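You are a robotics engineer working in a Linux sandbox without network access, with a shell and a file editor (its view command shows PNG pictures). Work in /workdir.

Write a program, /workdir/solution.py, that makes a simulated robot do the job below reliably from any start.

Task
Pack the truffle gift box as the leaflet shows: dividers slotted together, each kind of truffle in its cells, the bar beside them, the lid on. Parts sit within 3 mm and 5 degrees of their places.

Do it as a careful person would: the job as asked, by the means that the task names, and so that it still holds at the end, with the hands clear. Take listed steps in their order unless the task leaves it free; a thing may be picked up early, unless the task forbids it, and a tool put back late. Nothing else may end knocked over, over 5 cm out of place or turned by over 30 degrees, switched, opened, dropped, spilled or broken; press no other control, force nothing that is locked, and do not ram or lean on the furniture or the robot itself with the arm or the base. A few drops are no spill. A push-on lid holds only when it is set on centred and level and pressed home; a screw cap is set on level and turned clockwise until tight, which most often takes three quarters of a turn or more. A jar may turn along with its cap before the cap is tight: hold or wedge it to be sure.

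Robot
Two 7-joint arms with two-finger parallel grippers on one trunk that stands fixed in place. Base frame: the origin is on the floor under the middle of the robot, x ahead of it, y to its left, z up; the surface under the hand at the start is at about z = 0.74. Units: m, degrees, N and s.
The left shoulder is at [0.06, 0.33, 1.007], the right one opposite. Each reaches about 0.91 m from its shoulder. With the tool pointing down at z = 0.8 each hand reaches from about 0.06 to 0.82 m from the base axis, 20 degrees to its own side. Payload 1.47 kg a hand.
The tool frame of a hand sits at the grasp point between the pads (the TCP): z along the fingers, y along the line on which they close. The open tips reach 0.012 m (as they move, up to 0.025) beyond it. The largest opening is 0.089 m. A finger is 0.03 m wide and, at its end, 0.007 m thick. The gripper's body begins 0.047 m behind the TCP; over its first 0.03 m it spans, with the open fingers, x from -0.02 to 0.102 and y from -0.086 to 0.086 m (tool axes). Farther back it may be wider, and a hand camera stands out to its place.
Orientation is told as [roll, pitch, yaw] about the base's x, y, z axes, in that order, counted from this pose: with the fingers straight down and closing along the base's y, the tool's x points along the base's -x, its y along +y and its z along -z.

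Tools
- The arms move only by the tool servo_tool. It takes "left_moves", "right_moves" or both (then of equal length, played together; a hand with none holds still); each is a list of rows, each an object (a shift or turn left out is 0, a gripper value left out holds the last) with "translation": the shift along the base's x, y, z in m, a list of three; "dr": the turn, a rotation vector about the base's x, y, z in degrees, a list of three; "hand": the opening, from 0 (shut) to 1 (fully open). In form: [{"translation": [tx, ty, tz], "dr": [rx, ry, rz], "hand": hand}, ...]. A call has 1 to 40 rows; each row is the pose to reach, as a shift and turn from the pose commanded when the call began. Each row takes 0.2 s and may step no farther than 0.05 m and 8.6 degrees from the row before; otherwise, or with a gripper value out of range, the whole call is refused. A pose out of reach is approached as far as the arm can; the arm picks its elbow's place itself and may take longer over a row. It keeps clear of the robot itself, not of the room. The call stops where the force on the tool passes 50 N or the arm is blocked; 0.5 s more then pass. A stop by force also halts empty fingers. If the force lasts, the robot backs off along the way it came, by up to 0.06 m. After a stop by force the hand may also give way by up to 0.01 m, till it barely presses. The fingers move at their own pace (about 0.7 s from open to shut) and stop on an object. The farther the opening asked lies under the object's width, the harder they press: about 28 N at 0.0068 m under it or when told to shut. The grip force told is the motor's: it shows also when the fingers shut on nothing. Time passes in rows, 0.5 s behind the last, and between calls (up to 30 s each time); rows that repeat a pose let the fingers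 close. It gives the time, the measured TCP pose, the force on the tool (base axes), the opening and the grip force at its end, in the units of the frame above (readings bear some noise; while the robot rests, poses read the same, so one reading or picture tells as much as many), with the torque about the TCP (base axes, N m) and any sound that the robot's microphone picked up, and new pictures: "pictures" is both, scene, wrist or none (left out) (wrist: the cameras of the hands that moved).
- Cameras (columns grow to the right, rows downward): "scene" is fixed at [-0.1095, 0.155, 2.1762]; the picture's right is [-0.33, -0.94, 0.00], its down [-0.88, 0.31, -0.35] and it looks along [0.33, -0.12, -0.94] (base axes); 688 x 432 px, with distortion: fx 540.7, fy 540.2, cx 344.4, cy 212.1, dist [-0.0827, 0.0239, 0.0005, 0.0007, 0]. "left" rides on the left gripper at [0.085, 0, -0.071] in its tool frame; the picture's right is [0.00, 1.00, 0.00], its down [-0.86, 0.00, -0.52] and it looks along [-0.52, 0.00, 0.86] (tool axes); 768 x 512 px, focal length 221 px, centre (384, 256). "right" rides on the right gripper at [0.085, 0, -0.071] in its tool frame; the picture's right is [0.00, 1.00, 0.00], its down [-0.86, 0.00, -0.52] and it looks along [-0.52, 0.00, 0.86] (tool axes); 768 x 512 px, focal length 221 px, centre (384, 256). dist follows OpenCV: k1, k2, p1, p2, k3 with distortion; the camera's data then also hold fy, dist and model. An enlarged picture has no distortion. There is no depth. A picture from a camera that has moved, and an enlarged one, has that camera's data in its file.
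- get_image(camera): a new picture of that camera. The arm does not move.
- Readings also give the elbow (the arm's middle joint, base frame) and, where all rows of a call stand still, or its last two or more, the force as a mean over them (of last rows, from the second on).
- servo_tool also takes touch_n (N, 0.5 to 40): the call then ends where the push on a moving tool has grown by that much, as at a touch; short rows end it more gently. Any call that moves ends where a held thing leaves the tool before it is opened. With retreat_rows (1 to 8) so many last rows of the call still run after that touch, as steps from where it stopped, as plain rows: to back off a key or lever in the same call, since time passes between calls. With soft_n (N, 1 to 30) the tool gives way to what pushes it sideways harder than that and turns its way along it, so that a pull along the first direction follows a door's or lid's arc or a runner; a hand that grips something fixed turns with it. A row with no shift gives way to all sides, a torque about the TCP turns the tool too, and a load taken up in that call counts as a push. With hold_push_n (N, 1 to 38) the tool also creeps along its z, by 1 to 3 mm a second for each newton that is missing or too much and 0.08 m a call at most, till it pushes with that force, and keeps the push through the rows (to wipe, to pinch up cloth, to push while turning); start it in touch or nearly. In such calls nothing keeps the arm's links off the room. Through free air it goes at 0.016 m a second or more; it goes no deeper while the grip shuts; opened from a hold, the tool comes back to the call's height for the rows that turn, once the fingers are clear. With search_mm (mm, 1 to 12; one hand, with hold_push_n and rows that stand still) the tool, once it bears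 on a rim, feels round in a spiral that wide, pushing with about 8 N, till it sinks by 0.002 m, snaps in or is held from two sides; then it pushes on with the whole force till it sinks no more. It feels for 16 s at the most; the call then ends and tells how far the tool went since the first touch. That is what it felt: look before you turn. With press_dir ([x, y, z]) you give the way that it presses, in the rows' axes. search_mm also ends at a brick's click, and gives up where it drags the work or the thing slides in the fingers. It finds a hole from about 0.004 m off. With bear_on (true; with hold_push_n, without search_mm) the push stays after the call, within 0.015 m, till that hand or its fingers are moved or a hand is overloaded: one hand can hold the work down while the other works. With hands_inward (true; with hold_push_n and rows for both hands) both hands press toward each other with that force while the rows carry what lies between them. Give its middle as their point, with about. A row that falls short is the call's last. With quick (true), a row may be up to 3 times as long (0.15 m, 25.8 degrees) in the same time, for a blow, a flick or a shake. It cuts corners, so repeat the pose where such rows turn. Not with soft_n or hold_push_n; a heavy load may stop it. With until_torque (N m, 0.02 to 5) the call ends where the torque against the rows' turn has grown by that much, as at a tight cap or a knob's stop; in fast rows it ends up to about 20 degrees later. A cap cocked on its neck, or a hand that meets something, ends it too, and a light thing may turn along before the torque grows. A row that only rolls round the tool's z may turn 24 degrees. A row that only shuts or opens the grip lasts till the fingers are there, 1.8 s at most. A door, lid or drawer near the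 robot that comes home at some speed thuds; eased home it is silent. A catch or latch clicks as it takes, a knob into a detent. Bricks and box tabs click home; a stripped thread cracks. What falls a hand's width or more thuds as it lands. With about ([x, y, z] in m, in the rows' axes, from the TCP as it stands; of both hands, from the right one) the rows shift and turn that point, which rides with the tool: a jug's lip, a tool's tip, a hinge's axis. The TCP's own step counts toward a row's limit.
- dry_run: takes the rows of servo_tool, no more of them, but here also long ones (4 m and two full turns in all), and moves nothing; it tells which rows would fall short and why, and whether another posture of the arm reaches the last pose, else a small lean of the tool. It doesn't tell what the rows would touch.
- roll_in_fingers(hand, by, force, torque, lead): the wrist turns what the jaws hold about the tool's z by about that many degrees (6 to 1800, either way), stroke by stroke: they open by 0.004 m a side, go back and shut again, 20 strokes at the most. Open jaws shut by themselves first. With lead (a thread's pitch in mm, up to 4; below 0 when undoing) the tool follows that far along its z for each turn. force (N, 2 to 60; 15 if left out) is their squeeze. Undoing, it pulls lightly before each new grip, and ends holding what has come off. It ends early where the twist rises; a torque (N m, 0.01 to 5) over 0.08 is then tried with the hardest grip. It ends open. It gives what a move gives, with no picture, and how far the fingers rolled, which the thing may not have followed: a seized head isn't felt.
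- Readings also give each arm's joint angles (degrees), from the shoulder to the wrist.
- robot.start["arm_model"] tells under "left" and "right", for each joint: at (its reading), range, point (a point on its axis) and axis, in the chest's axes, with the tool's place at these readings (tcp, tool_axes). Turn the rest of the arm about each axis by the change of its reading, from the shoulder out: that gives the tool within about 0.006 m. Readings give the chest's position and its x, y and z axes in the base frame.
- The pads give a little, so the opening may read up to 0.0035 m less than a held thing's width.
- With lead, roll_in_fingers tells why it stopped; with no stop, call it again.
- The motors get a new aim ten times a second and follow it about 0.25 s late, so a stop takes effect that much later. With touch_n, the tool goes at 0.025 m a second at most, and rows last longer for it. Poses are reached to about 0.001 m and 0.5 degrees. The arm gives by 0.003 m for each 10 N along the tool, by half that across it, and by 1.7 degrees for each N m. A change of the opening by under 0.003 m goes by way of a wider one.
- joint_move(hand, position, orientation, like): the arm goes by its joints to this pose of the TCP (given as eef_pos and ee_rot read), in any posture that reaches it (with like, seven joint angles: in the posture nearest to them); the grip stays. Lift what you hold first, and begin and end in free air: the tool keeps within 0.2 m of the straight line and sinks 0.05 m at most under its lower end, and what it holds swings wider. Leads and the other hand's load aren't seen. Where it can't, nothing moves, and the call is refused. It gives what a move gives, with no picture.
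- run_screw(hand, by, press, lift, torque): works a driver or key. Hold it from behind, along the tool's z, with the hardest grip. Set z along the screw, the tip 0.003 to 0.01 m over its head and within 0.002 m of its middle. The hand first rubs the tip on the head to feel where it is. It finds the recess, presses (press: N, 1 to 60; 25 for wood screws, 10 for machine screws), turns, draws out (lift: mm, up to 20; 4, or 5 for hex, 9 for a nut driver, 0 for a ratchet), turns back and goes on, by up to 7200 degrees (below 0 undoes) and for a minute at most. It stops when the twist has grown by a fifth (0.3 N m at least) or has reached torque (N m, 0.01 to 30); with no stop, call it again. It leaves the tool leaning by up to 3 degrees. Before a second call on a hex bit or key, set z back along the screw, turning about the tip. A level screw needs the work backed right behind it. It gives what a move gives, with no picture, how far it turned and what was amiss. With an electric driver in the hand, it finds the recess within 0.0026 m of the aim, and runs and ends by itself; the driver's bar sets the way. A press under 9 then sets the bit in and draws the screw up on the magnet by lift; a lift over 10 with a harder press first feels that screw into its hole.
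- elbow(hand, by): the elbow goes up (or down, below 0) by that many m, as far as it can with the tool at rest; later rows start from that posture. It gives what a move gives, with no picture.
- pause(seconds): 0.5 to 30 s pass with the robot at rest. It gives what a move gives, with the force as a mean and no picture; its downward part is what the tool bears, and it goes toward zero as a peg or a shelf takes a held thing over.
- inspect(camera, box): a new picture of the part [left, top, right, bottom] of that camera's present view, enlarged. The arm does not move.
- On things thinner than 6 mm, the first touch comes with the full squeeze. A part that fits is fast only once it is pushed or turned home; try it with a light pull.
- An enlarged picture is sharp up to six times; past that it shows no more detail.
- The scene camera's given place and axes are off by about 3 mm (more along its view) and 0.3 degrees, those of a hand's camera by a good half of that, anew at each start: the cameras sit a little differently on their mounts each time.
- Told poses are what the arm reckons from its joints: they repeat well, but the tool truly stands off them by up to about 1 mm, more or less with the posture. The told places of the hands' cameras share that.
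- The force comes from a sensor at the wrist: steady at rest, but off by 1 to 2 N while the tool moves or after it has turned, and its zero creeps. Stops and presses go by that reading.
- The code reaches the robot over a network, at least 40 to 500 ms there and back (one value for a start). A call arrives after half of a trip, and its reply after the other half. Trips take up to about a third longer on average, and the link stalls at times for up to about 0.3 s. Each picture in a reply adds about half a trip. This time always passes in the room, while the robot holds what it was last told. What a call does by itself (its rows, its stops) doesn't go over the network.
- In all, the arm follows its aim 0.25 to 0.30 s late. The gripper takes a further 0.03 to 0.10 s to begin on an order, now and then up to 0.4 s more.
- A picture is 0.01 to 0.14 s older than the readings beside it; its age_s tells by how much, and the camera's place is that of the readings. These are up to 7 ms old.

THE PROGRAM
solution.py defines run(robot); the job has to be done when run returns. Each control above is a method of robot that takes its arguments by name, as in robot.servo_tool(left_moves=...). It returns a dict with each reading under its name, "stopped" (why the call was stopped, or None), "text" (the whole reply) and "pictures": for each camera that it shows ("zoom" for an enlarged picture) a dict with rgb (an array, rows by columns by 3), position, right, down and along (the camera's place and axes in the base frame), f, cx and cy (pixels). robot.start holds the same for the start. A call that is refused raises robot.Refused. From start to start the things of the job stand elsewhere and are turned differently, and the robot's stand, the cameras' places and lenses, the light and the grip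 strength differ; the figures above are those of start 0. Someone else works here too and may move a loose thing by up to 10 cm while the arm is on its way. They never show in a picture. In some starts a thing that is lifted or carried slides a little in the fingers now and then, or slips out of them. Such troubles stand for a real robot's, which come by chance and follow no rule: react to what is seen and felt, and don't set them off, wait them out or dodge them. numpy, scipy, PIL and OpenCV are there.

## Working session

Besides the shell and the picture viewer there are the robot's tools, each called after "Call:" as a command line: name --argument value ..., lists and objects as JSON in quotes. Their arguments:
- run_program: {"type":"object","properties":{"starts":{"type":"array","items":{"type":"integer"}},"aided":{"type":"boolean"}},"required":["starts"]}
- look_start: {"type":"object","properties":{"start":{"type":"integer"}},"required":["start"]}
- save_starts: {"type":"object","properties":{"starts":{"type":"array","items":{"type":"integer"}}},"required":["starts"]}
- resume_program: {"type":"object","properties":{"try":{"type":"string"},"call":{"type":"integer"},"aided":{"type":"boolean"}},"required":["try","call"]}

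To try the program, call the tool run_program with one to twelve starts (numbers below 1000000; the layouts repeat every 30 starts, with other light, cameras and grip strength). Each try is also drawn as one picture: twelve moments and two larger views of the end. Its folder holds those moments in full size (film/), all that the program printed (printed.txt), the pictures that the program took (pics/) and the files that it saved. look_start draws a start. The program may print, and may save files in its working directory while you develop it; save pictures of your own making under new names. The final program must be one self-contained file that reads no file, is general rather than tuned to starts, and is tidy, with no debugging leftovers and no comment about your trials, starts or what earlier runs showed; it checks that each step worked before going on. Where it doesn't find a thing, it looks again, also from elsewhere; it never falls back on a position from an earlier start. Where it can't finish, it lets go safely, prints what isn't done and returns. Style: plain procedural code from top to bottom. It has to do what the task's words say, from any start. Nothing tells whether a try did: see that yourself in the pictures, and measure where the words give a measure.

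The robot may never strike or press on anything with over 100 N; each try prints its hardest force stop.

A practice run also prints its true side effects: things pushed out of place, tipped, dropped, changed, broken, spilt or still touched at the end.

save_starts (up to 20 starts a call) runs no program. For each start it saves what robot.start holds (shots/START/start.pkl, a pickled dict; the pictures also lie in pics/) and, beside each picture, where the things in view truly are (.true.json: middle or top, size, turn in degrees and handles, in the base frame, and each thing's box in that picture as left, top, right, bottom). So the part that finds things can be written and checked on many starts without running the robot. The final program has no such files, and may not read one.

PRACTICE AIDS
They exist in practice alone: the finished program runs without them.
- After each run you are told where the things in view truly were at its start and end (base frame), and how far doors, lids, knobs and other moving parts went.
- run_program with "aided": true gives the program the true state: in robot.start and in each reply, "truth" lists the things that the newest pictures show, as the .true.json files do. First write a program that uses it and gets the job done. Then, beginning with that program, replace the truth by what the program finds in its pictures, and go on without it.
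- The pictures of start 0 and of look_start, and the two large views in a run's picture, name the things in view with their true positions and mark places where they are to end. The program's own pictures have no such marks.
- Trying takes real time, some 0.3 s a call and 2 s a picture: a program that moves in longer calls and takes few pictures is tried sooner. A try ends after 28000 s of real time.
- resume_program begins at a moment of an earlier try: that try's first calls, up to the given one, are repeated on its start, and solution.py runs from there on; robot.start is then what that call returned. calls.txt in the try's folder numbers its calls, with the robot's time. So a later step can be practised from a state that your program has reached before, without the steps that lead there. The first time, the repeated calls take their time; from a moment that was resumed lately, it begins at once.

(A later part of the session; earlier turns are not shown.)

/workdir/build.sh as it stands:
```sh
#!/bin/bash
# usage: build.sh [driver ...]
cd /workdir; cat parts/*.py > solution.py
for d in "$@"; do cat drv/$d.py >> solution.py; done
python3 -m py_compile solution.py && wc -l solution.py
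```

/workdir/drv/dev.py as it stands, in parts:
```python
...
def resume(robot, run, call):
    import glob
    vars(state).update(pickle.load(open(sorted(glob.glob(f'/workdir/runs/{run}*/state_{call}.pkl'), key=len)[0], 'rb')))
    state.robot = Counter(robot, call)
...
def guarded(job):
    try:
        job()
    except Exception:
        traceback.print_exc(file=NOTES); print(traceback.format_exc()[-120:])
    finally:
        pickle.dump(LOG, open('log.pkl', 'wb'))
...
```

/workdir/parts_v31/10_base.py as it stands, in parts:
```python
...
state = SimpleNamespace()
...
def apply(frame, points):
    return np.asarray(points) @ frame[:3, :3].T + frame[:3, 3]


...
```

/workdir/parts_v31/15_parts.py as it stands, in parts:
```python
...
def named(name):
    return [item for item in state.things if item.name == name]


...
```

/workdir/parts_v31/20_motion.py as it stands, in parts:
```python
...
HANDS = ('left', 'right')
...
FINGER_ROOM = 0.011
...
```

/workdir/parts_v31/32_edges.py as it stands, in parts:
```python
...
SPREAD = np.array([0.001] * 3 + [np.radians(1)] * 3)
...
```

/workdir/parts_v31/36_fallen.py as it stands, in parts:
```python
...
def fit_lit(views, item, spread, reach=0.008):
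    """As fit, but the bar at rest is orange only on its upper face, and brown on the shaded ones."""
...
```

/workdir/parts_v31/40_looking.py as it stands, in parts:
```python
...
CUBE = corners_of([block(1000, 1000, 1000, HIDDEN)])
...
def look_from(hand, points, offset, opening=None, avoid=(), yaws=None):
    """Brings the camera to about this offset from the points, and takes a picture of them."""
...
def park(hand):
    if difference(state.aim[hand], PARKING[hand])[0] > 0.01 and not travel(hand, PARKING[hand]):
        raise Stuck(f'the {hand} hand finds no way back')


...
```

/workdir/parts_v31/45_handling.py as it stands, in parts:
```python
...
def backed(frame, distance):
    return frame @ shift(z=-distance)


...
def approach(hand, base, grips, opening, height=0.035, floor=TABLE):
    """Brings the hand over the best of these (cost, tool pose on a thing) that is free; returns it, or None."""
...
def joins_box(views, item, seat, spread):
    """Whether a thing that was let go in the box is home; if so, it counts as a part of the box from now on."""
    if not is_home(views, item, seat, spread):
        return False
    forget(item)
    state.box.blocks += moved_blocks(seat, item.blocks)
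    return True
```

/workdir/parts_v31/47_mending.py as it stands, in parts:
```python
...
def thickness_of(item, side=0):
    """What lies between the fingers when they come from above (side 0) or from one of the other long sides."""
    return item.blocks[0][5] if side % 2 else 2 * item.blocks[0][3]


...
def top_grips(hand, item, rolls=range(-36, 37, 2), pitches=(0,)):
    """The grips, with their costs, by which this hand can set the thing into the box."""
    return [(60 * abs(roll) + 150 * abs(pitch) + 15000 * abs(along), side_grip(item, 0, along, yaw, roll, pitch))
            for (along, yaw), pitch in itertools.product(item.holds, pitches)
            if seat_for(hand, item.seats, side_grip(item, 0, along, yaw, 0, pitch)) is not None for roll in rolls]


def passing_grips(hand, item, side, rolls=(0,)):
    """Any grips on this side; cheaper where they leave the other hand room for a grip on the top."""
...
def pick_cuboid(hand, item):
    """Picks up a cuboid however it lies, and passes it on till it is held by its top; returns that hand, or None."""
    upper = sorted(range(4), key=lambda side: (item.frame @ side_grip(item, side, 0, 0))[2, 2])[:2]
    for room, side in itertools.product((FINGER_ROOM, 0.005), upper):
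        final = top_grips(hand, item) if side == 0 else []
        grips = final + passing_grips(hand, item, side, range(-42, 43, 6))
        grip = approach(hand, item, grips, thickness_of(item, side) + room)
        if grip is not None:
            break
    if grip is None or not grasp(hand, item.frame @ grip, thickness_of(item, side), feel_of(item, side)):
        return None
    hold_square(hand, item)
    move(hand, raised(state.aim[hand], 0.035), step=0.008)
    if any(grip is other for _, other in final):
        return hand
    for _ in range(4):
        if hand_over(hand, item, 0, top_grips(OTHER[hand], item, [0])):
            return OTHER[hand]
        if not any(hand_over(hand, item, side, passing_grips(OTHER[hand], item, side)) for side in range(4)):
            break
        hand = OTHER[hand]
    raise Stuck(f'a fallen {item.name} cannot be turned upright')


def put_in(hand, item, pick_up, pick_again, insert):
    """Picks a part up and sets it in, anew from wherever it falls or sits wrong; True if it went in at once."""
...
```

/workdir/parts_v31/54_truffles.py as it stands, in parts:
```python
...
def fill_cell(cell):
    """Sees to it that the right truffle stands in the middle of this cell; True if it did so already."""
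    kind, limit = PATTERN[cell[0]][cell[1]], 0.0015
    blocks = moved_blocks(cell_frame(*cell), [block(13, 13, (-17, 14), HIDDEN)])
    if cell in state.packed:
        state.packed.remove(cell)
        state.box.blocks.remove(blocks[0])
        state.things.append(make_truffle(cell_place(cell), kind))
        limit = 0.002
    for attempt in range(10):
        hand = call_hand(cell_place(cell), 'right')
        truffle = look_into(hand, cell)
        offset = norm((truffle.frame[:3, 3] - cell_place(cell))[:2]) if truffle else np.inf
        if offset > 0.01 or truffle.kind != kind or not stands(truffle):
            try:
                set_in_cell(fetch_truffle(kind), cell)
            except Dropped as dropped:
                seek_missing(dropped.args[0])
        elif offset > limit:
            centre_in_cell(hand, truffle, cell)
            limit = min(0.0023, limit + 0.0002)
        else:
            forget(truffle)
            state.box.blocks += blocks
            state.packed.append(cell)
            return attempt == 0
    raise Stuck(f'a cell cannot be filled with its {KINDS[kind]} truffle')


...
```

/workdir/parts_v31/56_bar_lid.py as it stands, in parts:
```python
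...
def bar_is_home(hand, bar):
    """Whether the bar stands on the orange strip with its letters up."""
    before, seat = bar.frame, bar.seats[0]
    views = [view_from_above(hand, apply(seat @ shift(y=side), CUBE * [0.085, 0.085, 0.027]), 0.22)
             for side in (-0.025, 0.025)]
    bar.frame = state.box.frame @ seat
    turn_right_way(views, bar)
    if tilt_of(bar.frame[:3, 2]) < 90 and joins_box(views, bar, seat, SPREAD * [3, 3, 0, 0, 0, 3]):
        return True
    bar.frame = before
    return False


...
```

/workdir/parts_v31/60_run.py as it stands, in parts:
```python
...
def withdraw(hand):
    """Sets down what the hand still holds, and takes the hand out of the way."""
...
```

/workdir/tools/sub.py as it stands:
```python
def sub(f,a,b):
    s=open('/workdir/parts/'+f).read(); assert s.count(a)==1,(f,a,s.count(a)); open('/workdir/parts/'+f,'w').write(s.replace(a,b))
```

View /workdir/view/a.png

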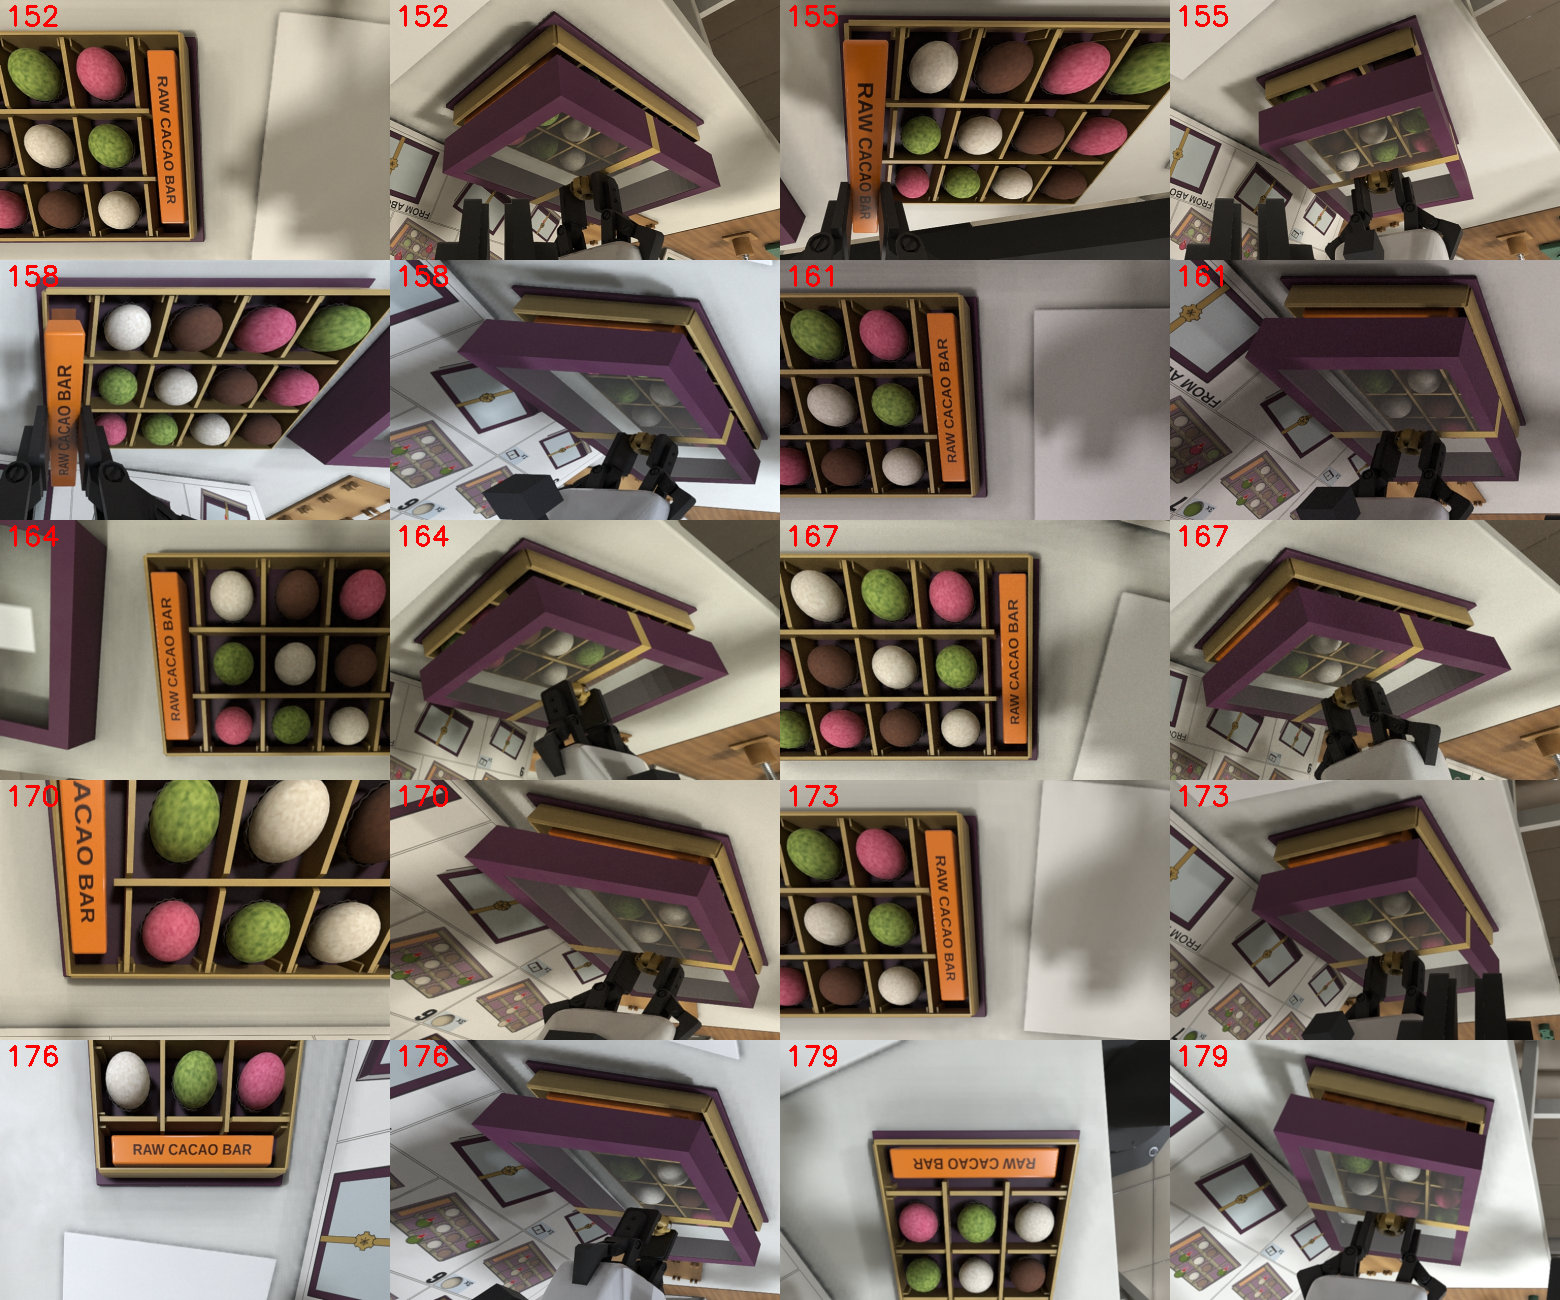

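```bash
cd /workdir && ls view | head -40; ls runs | head -12; ls runs/00[1-3]*/pics | head -60; grep -n -i 'bar' shots/0/pics/*scene*.true.json | head
```

```text
a.png
b.png
b1.png
b2.png
ba.pkl
coarse.pkl
leaf.pkl
m0.png
m1.png
m2.png
pairs.pkl
shade.pkl
002_start1
004_start0
005_start0
006_start0
007_start0
008_start0
009_start0
009_start1
009_start2
009_start3
009_start4
009_start5
000_left.json
000_left.png
000_right.json
000_right.png
000_scene.json
000_scene.png
```

```bash
cd /workdir && ls runs/004_start0/pics runs/005_start0/pics | head -70 | tr '\n' ' '; python3 - <<'E'
import cv2,glob,numpy as np
P=sorted(glob.glob('/workdir/runs/004_start0/pics/*_zoom.png'))[:20]
print(len(P))
ims=[]
for p in P:
    im=cv2.resize(cv2.imread(p),(312,208),interpolation=cv2.INTER_AREA); cv2.putText(im,p.split('/')[-1][:3],(5,25),0,0.8,(0,0,255),2); ims.append(im)
ims+=[ims[0]*0]*(-len(ims)%5)
cv2.imwrite('/workdir/view/a.png',np.vstack([np.hstack(ims[i:i+5]) for i in range(0,len(ims),5)]))
E
```

```text
runs/004_start0/pics: 000_left.json 000_left.png 000_right.json 000_right.png 000_scene.json 000_scene.png 002_right.json 002_right.png 003_zoom.json 003_zoom.png 004_right.json 004_right.png 006_right.json 006_right.png 007_left.json 007_left.png 008_left.json 008_left.png  runs/005_start0/pics: 000_left.json 000_left.png 000_right.json 000_right.png 000_scene.json 000_scene.png 002_right.json 002_right.png 003_zoom.json 003_zoom.png 017_right.json 017_right.png 018_zoom.json 018_zoom.png 020_right.json 020_right.png 021_zoom.json 021_zoom.png 022_zoom.json 022_zoom.png 023_zoom.json 023_zoom.png 026_right.json 026_right.png 027_zoom.json 027_zoom.png 028_right.json 028_right.png 029_zoom.json 029_zoom.png 030_left.json 030_left.png 032_zoom.json 032_zoom.png 033_zoom.json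 033_zoom.png 035_left.json 035_left.png 037_zoom.json 037_zoom.png 039_left.json 039_left.png 040_zoom.json 040_zoom.png 1
```

View /workdir/view/a.png

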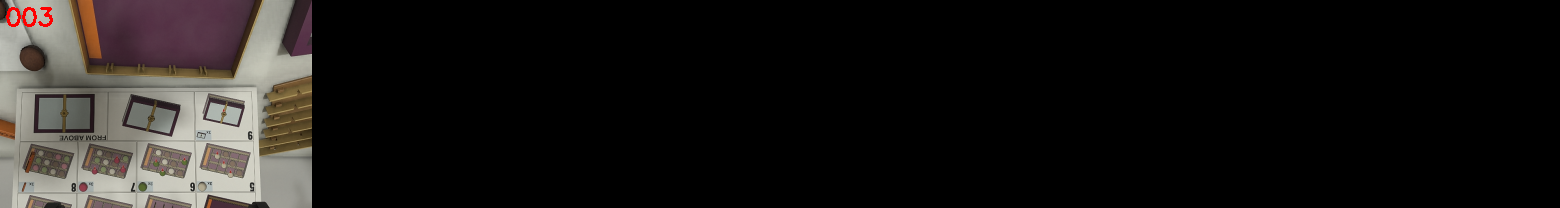

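```bash
cd /workdir && python3 - <<'E'
import cv2,glob,numpy as np
P=sorted(glob.glob('/workdir/runs/00[5-8]_start0/pics/*_zoom.png'))
print(len(P))
ims=[]
for p in P[:36]:
    im=cv2.resize(cv2.imread(p),(255,170),interpolation=cv2.INTER_AREA); cv2.putText(im,p.split('/')[-3][:3]+'/'+p.split('/')[-1][:3],(5,25),0,0.7,(0,0,255),2); ims.append(im)
ims+=[ims[0]*0]*(-len(ims)%6)
cv2.imwrite('/workdir/view/a.png',np.vstack([np.hstack(ims[i:i+6]) for i in range(0,len(ims),6)]))
E
```

```text
62
```

View /workdir/view/a.png

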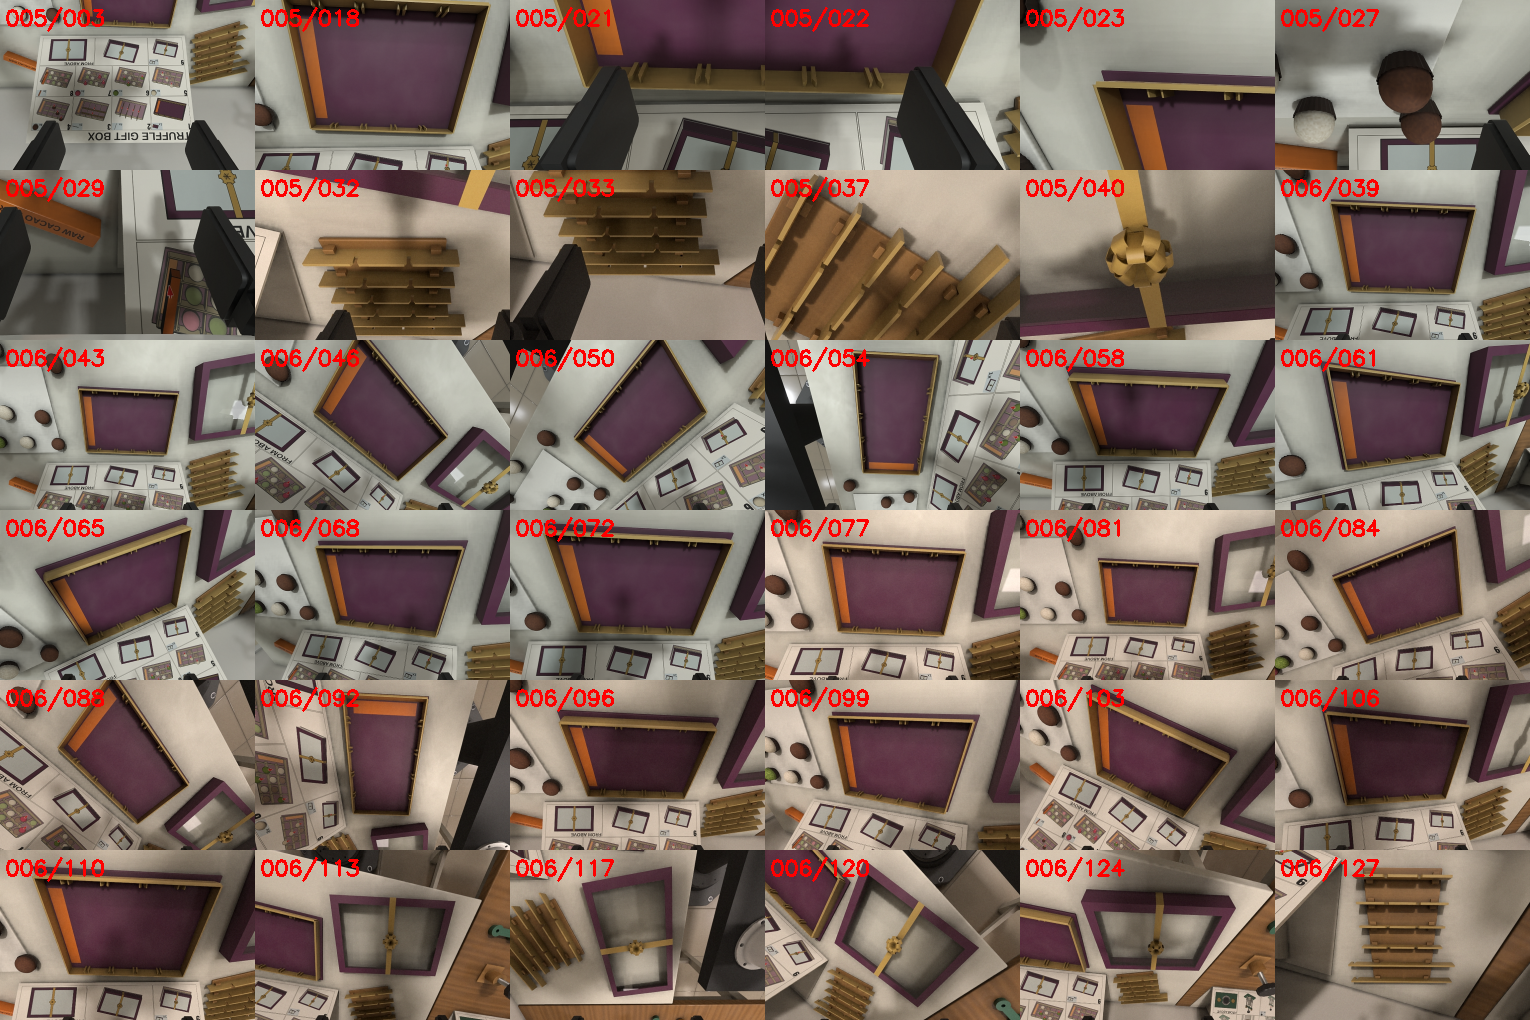

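```bash
cd /workdir && cat > drv/e19.py <<'E'
def job(robot):
    resume(robot, '049_start124', 135)
    park('left')
    leaf = named('leaflet')[0]
    for i, (y, z) in enumerate(((-0.153, 0.129), (-0.051, 0.129))):
        pts = apply(leaf.frame, np.array([0, y, z]) + CUBE * [0, 0.055, 0.045])
        for j, off in enumerate(([-0.13, 0, 0.12], [-0.08, 0, 0.13])):
            v = look_from('right', pts, off)
            cv2.imwrite(f'panel_{i}{j}.png', v.rgb[:, :, ::-1].astype(np.uint8))
def run(robot): guarded(lambda: job(robot))
E
./build.sh dev e19
```

```text
2143 solution.py
```

Call:
resume_program --try "049_start124" --call 135

```text
start 124: the program ran to its end; ended at 238 s after 14 calls; force stops 0; side effects: none; picture: runs/052_start124/film.png
truly, at the start (base frame, m): gift box middle [0.431, 0.003, 0.753], turned -86.0 degrees; short card divider middle [0.544, 0.358, 0.755], turned -81.0 degrees; short card divider middle [0.577, 0.363, 0.755], turned -81.0 degrees; short card divider middle [0.61, 0.368, 0.755], turned -81.0 degrees; short card divider middle [0.642, 0.373, 0.755], turned -81.0 degrees; long card divider middle [0.675, 0.377, 0.755], turned -81.0 degrees; long card divider middle [0.708, 0.382, 0.755], turned -81.0 degrees; cocoa truffle middle [0.336, -0.194, 0.762], turned -125.0 degrees; cocoa truffle middle [0.434, -0.168, 0.762], turned 90.0 degrees; cocoa truffle middle [0.484, -0.183, 0.762], turned -92.0 degrees; coconut truffle middle [0.282, -0.278, 0.756], turned 129.0 degrees; coconut truffle middle [0.418, -0.245, 0.762], turned -92.0 degrees; coconut truffle middle [0.48, -0.235, 0.762], turned 36.0 degrees; pistachio truffle middle [0.295, -0.341, 0.756], turned -80.0 degrees; pistachio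 truffle middle [0.416, -0.309, 0.762], turned -92.0 degrees; pistachio truffle middle [0.484, -0.351, 0.762], turned -136.0 degrees
truly, at the end (base frame, m): gift box middle [0.431, 0.002, 0.753], turned -86.0 degrees; short card divider middle [0.427, 0.068, 0.755], turned -176.0 degrees; short card divider middle [0.43, 0.019, 0.755], turned -176.0 degrees; short card divider middle [0.601, 0.366, 0.755], turned -82.0 degrees; short card divider middle [0.656, 0.374, 0.755], turned -82.0 degrees; long card divider middle [0.689, 0.379, 0.755], turned -82.0 degrees; long card divider middle [0.722, 0.384, 0.755], turned -82.0 degrees; cocoa truffle middle [0.336, -0.194, 0.762], turned -125.0 degrees; cocoa truffle middle [0.434, -0.168, 0.762], turned 90.0 degrees; cocoa truffle middle [0.484, -0.183, 0.762], turned -92.0 degrees; coconut truffle middle [0.282, -0.278, 0.756], turned 129.0 degrees; coconut truffle middle [0.418, -0.245, 0.762], turned -92.0 degrees; coconut truffle middle [0.48, -0.235, 0.762], turned 36.0 degrees; pistachio truffle middle [0.295, -0.341, 0.756], turned -80.0 degrees; pistachio truffle middle [0.416, -0.309, 0.762], turned -92.0 degrees; wrapped chocolate bar middle [0.63, -0.272, 0.754], turned -160.0 degrees
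```

```bash
cd /workdir && cp final_v31.py solution.py && python3 - <<'E'
import cv2,glob,numpy as np
P=sorted(glob.glob('/workdir/runs/052*/panel_*.png'))
ims=[cv2.imread(p) for p in P]
cv2.imwrite('/workdir/view/a.png',np.vstack([np.hstack(ims[i:i+2]) for i in range(0,len(ims),2)]))
E
```

```text
(no output)
```

View /workdir/view/a.png

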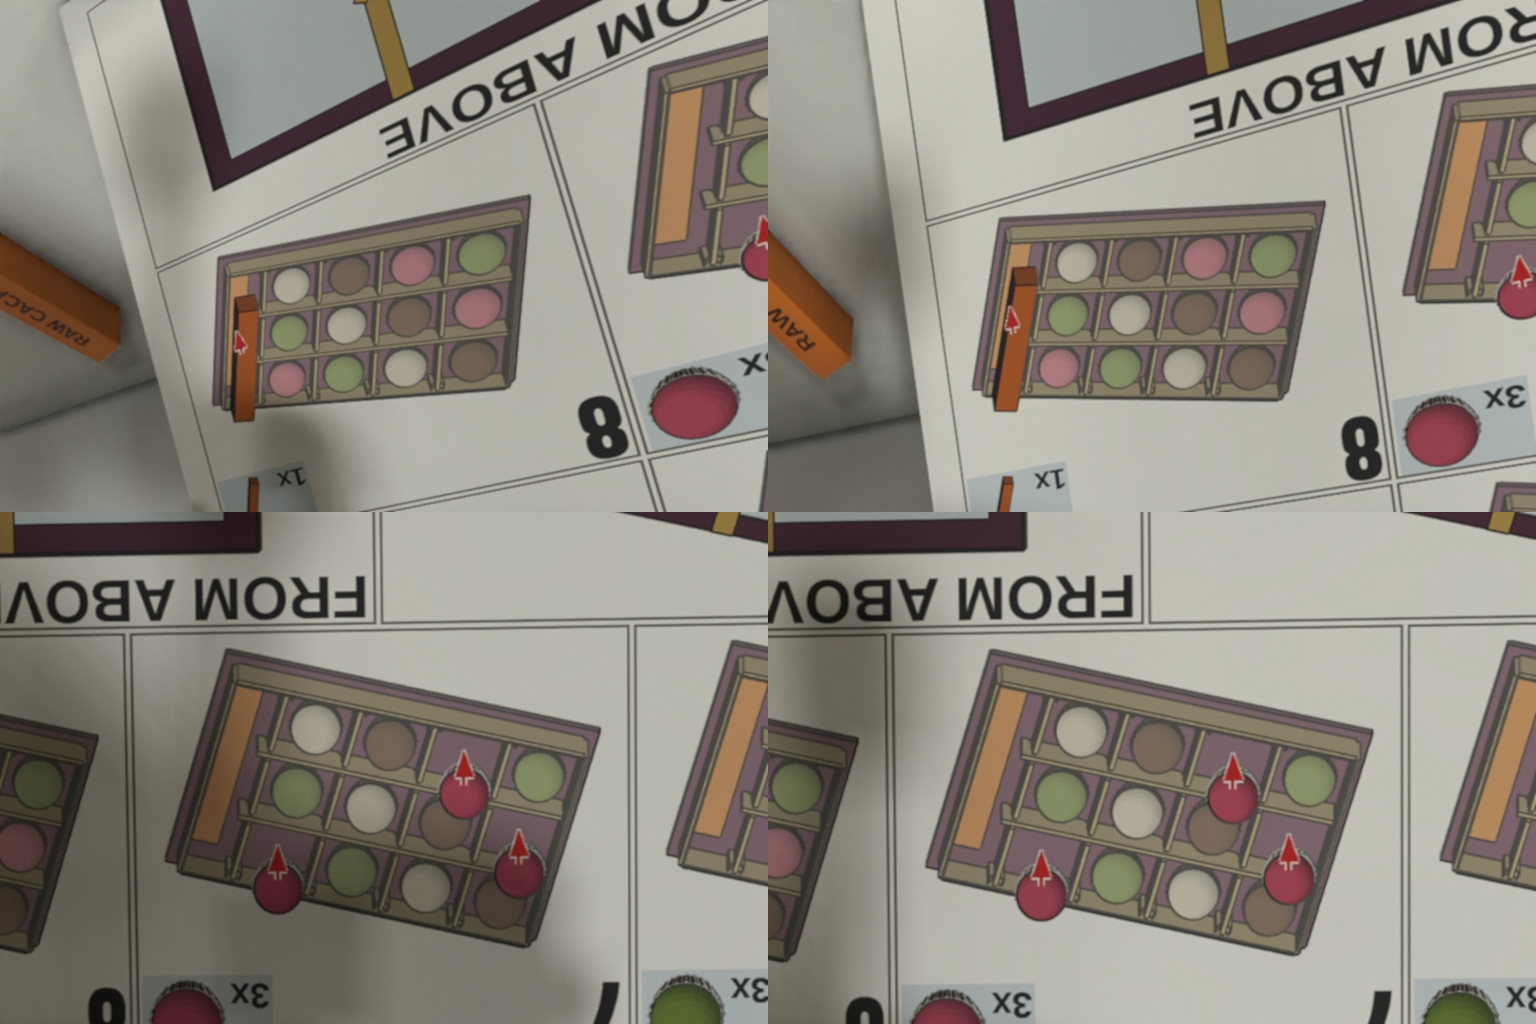

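```bash
cd /workdir && cat > /tmp/ed.py <<'E'
exec(open('tools/sub.py').read())
sub('47_mending.py', '''    for room, side in itertools.product((FINGER_ROOM, 0.005), upper):
        final = top_grips(hand, item) if side == 0 else []
        grips = final + passing_grips(hand, item, side, range(-42, 43, 6))
        grip = approach(hand, item, grips, thickness_of(item, side) + room)
''', '''    for shallower, room, side in itertools.product((0, 0.002, 0.004), (FINGER_ROOM, 0.005), upper):
        final = [(cost, backed(grip, shallower)) for cost, grip in top_grips(hand, item) if side == 0]
        others = [(cost, backed(grip, shallower)) for cost, grip in passing_grips(hand, item, side, range(-42, 43, 6))]
        grip = approach(hand, item, final + others, thickness_of(item, side) + room)
''')
sub('54_truffles.py', '''            except Dropped as dropped:
''', '''            except Dropped as dropped:
                print('A truffle slipped out of the fingers.')
''')
E
python3 /tmp/ed.py; ls runs/049_start142/state_7*.pkl; cat > drv/e20.py <<'E'
def job(robot):
    resume(robot, '049_start142', 755)
    bar = state.bar
    put_in('right', bar, lambda hand, item: None, pick_cuboid, insert_bar)
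    for hand in HANDS: withdraw(hand)
    print('bar in')
def run(robot): guarded(lambda: job(robot))
E
./build.sh dev e20; cat parts/*.py | awk 'length>120'
```

```text
runs/049_start142/state_701.pkl
runs/049_start142/state_704.pkl
runs/049_start142/state_707.pkl
runs/049_start142/state_710.pkl
runs/049_start142/state_713.pkl
runs/049_start142/state_716.pkl
runs/049_start142/state_719.pkl
runs/049_start142/state_722.pkl
runs/049_start142/state_725.pkl
runs/049_start142/state_755.pkl
runs/049_start142/state_782.pkl
2141 solution.py
```

Call:
resume_program --try "049_start142" --call 755

```text
start 142: the program ran to its end; ended at 1310 s after 64 calls; force stops 0; side effects: none; picture: runs/053_start142/film.png
truly, at the start (base frame, m): gift box middle [0.553, 0.037, 0.753], turned -99.0 degrees; short card divider middle [0.683, 0.37, 0.755], turned -88.0 degrees; short card divider middle [0.716, 0.371, 0.755], turned -88.0 degrees; short card divider middle [0.749, 0.372, 0.755], turned -88.0 degrees; short card divider middle [0.782, 0.374, 0.755], turned -88.0 degrees; long card divider middle [0.815, 0.374, 0.755], turned -88.0 degrees; long card divider middle [0.848, 0.376, 0.755], turned -88.0 degrees; cocoa truffle middle [0.474, -0.14, 0.759], turned 151.0 degrees; cocoa truffle middle [0.555, -0.189, 0.762], turned -90.0 degrees; cocoa truffle middle [0.686, -0.195, 0.756], turned -93.0 degrees; coconut truffle middle [0.491, -0.253, 0.762], turned -90.0 degrees; coconut truffle middle [0.555, -0.253, 0.762], turned -90.0 degrees; coconut truffle middle [0.619, -0.253, 0.762], turned -90.0 degrees; pistachio truffle middle [0.443, -0.309, 0.759], turned 45.0 degrees; pistachio truffle middle [0.555, -0.317, 0.762], turned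 -90.0 degrees; pistachio truffle middle [0.678, -0.338, 0.756], turned -76.0 degrees
truly, at the end (base frame, m): gift box middle [0.555, 0.037, 0.753], turned -99.0 degrees; short card divider middle [0.566, 0.103, 0.755], turned 171.0 degrees; short card divider middle [0.558, 0.055, 0.755], turned 171.0 degrees; short card divider middle [0.55, 0.006, 0.755], turned -9.0 degrees; short card divider middle [0.542, -0.042, 0.755], turned 171.0 degrees; long card divider middle [0.581, 0.045, 0.755], turned -99.0 degrees; long card divider middle [0.533, 0.053, 0.755], turned -99.0 degrees; cocoa truffle middle [0.562, 0.079, 0.761], turned 155.0 degrees; cocoa truffle middle [0.618, 0.119, 0.761], turned -77.0 degrees; cocoa truffle middle [0.505, 0.038, 0.761], turned -158.0 degrees; coconut truffle middle [0.553, 0.031, 0.761], turned -87.0 degrees; coconut truffle middle [0.498, -0.01, 0.761], turned -87.0 degrees; coconut truffle middle [0.61, 0.071, 0.761], turned -56.0 degrees; pistachio truffle middle [0.545, -0.018, 0.761], turned 36.0 degrees; pistachio truffle middle [0.602, 0.023, 0.761], turned -86.0 degrees; pistachio truffle middle [0.521, 0.135, 0.761], turned -34.0 degrees
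bar in
```

```bash
cd /workdir && cp final_v31.py solution.py; cut -c1-150 runs/053_start142/notes.txt
```

```text
 755 1210.8 > put_in right bar <function job.<local <function traced.<lo <function insert_bar j [14, 19, 10, 98, -4, 63, -146]
 755 1210.8 !! > find_fallen right bar j [14, 19, 10, 98, -4, 63, -146]
 764 1225.8   fit rack [0, 1] 1.00 (-0.7 -2.0 0.8 | 0.1 0.1 -0.1)
 764 1225.8   fit lid [0, 1] 1.00 (-0.2 -0.2 -0.0 | -0.1 -0.0 0.9)
 764 1225.8   fit box [0, 1] 0.73 (-0.7 -0.3 -0.9 | -0.1 0.2 -0.0)
 764 1225.8   colour bar [0, 1] 0.86 (546.3 -60.3 744.5 | -1.3 6.6 169.8)
 770 1244.2     take_posture -> True [ -14.  -27.   -1.  118.   -1.   90. -105.]
 776 1253.2   colour bar [2, 3, 4] 1.45 (542.0 -62.9 746.4 | -0.4 -4.0 170.6)
 776 1253.2   fit bar [2, 3, 4] 0.72 (-0.3 5.3 -1.2 | 6.2 0.1 0.1)
 776 1253.2   right way None (541.5 -68.1 744.9 | 0.3 5.2 170.6)
 779 1257.8   fit box [5] 0.76 (0.6 -0.1 1.0 | 0.1 -0.0 0.0)
 782 1260.1   fit box [6] 0.65 (0.2 0.4 0.1 | -0.0 -0.1 -0.0)
 782 1260.1   right way None (537.8 -64.4 745.7 | -0.2 0.1 -9.4)
 782 1260.1   fit bar [5, 6] 0.92 (3.8 1.0 -0.0 | 0.0 0.0 0.0)
 782 1260.1     is_home -> False
 782 1260.1 > pick_cuboid right bar
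 784 1265.0     approach -> (0.0 0.0 44.8 | 0.0 180.0 0.0)
 786 1268.3     lower -> 0.0004 F [-0.1 -0.1  0.1] w 0.0299 0.0
 787 1269.6     set_fingers -> 0.0196 F [-0.9 -0.5  2.3] w 0.0196 27.7
 787 1269.6     grasp -> True
 795 1275.8   fit box [8, 9] 0.92 (-0.0 -0.3 -0.9 | 0.0 0.1 0.1)
 795 1275.8   fit bar [8, 9] 0.84 (-0.1 -0.3 0.5 | -2.6 -0.1 0.1)
 795 1275.8   fit bar [8] 0.83 (-0.0 -0.0 -0.0 | -0.0 0.0 0.0)
 799 1279.3   fit box [10, 11] 0.93 (-0.2 0.0 -0.1 | 0.1 0.0 -0.0)
 799 1279.3   fit bar [10, 11] 0.82 (0.6 -0.4 -0.2 | -0.3 0.3 0.1)
 799 1279.3   fit bar [10] 0.78 (0.1 -0.0 -0.0 | -0.0 0.0 0.0)
 801 1285.2     lower -> -0.0003 F [ 0.4 -0.5 -0.1] w 0.0196 28.2
 802 1286.5     set_fingers -> 0.0264 F [ 0.  -0.3  0.3] w 0.0264 0.1
 806 1290.2   fit box [12] 0.88 (-0.4 0.3 0.5 | -0.1 0.0 0.0)
 809 1296.0     take_posture -> True [ -14.  -27.   -2.  117.   -1.   90. -105.]
 812 1300.1   fit box [13] 0.89 (0.1 0.1 -0.3 | -0.0 0.0 0.0)
 812 1300.1   right way None (538.3 -64.0 744.6 | 0.3 -0.0 170.8)
 812 1300.1   fit bar [12, 13] 0.96 (0.6 0.9 -0.0 | -0.0 0.0 0.1)
 812 1300.1     is_home -> True
 812 1300.1 > withdraw left j [-24, -44, 5, 149, 32, 88, 64]
 814 1303.7 > withdraw right j [-57, -10, 94, 132, -2, 37, 49]
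 817 1308.7     take_posture -> True [ -14.  -27.   -1.  118.   -0.   90. -105.]
```

```bash
cd /workdir && cat > /tmp/ed.py <<'E'
exec(open('tools/sub.py').read())
sub('56_bar_lid.py', '''    """Whether the bar stands on the orange strip with its letters up."""
    before, seat = bar.frame, bar.seats[0]
''', '''    """Whether the bar stands on the orange strip with its letters up; if it stands close by, it is measured there."""
    before, seat, upright = bar.frame, bar.seats[0], SPREAD * [3, 3, 0, 0, 0, 3]
''')
sub('56_bar_lid.py', '''joins_box(views, bar, seat, SPREAD * [3, 3, 0, 0, 0, 3]):
        return True
    bar.frame = before
''', '''joins_box(views, bar, seat, upright):
        return True
    if fit_lit(views, bar, upright) < 0.85:
        bar.frame = before
''')
E
python3 /tmp/ed.py; ./build.sh dev e20; cat parts/*.py | awk 'length>120'
```

```text
2142 solution.py
```

Call:
resume_program --try "049_start142" --call 755

```text
start 142: the program ran to its end; ended at 1307 s after 60 calls; force stops 0; side effects: none; picture: runs/054_start142/film.png
truly, at the start (base frame, m): gift box middle [0.553, 0.037, 0.753], turned -99.0 degrees; short card divider middle [0.683, 0.37, 0.755], turned -88.0 degrees; short card divider middle [0.716, 0.371, 0.755], turned -88.0 degrees; short card divider middle [0.749, 0.372, 0.755], turned -88.0 degrees; short card divider middle [0.782, 0.374, 0.755], turned -88.0 degrees; long card divider middle [0.815, 0.374, 0.755], turned -88.0 degrees; long card divider middle [0.848, 0.376, 0.755], turned -88.0 degrees; cocoa truffle middle [0.474, -0.14, 0.759], turned 151.0 degrees; cocoa truffle middle [0.555, -0.189, 0.762], turned -90.0 degrees; cocoa truffle middle [0.686, -0.195, 0.756],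 turned -93.0 degrees; coconut truffle middle [0.491, -0.253, 0.762], turned -90.0 degrees; coconut truffle middle [0.555, -0.253, 0.762], turned -90.0 degrees; coconut truffle middle [0.619, -0.253, 0.762], turned -90.0 degrees; pistachio truffle middle [0.443, -0.309, 0.759], turned 45.0 degrees; pistachio truffle middle [0.555, -0.317, 0.762], turned -90.0 degrees; pistachio truffle middle [0.678, -0.338, 0.756], turned -76.0 degrees
truly, at the end (base frame, m): gift box middle [0.554, 0.038, 0.753], turned -99.0 degrees; short card divider middle [0.566, 0.104, 0.755], turned 171.0 degrees; short card divider middle [0.558, 0.055, 0.755], turned 171.0 degrees; short card divider middle [0.55, 0.007, 0.755], turned -9.0 degrees; short card divider middle [0.542, -0.041, 0.755], turned 171.0 degrees; long card divider middle [0.581, 0.046, 0.755], turned -99.0 degrees; long card divider middle [0.533, 0.054, 0.755], turned -99.0 degrees; cocoa truffle middle [0.562, 0.08, 0.761], turned 156.0 degrees; cocoa truffle middle [0.617, 0.12, 0.761], turned -77.0 degrees; cocoa truffle middle [0.505, 0.039, 0.761], turned -158.0 degrees; coconut truffle middle [0.553, 0.031, 0.761], turned -87.0 degrees; coconut truffle middle [0.498, -0.009, 0.761], turned -87.0 degrees; coconut truffle middle [0.61, 0.071, 0.761], turned -56.0 degrees; pistachio truffle middle [0.545, -0.018, 0.761], turned 36.0 degrees; pistachio truffle middle [0.602, 0.024, 0.761], turned -86.0 degrees; pistachio truffle middle [0.521, 0.135, 0.761], turned -34.0 degrees
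bar in
```

```bash
cd /workdir && cp final_v31.py solution.py; cut -c1-150 runs/054_start142/notes.txt | tail -n +8
```

```text
 776 1251.6   colour bar [2, 3, 4] 1.44 (541.7 -65.7 746.3 | 1.3 7.6 170.3)
 776 1251.6   fit bar [2, 3, 4] 0.73 (-0.0 -1.6 -1.9 | -4.4 0.3 0.2)
 776 1251.6   right way None (541.9 -64.3 744.3 | -0.7 0.2 -9.4)
 779 1256.0   fit box [5] 0.75 (0.2 0.0 0.5 | 0.1 0.1 0.0)
 782 1258.2   fit box [6] 0.77 (-0.2 0.2 0.2 | -0.0 -0.0 0.1)
 782 1258.2   right way None (537.9 -64.2 745.4 | -0.1 0.1 -9.3)
 782 1258.2   fit bar [5, 6] 0.93 (3.9 0.6 -0.0 | -0.0 0.0 -0.0)
 782 1258.2     is_home -> False
 782 1258.2   fit bar [5, 6] 0.93 (0.0 -0.0 -0.0 | -0.0 0.0 -0.0)
 782 1258.2 > pick_cuboid right bar
 782 1258.2     approach -> None
 782 1258.2     approach -> None
 782 1258.2     approach -> None
 782 1258.2     approach -> None
 784 1266.9     approach -> (0.0 0.0 46.8 | 180.0 -0.0 0.0)
 786 1270.3     lower -> -0.0001 F [-0.2 -0.1  0.1] w 0.0299 0.0
 787 1271.7     set_fingers -> 0.0192 F [ 0.7 -0.3  1.1] w 0.0192 27.4
 787 1271.7     grasp -> True
 795 1277.6   fit box [8, 9] 0.90 (-0.6 -0.8 -0.5 | -0.0 0.1 0.1)
 795 1277.6   fit bar [8, 9] 0.85 (-0.6 -0.0 -0.0 | 1.3 -0.0 -0.0)
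 795 1277.6   fit bar [8] 0.86 (-0.1 0.0 -0.0 | 0.0 -0.0 0.0)
 797 1283.2     lower -> 0.0001 F [-0.1 -0.1 -0.5] w 0.0192 27.4
 798 1284.5     set_fingers -> 0.0264 F [-0.2 -0.1  0. ] w 0.0264 0.0
 802 1288.3   fit box [10] 0.89 (-0.4 0.5 0.3 | -0.0 0.0 -0.0)
 805 1294.0     take_posture -> True [ -12.  -27.   -2.  118.   -1.   90. -104.]
 808 1297.9   fit box [11] 0.90 (-0.0 -0.0 -0.2 | 0.0 -0.0 0.0)
 808 1297.9   right way None (538.1 -63.2 744.9 | 0.2 0.1 170.8)
 808 1297.9   fit bar [10, 11] 0.95 (1.0 0.5 -0.0 | -0.0 -0.0 0.3)
 808 1297.9     is_home -> True
 808 1297.9 > withdraw left j [-30, -47, -2, 145, 24, 98, 59]
 810 1301.1 > withdraw right j [-56, -10, 93, 133, -2, 37, 48]
 813 1306.0     take_posture -> True [ -14.  -27.   -2.  117.   -1.   90. -105.]
```

```bash
cd /workdir && cp -r parts parts_v32 && ./build.sh dev && rm -rf runs/044_*/pics runs/04[0-3]_*/pics; df -h /workdir | tail -1
```

```text
2135 solution.py
/dev/vda        252G   14G   68G  17% /
```

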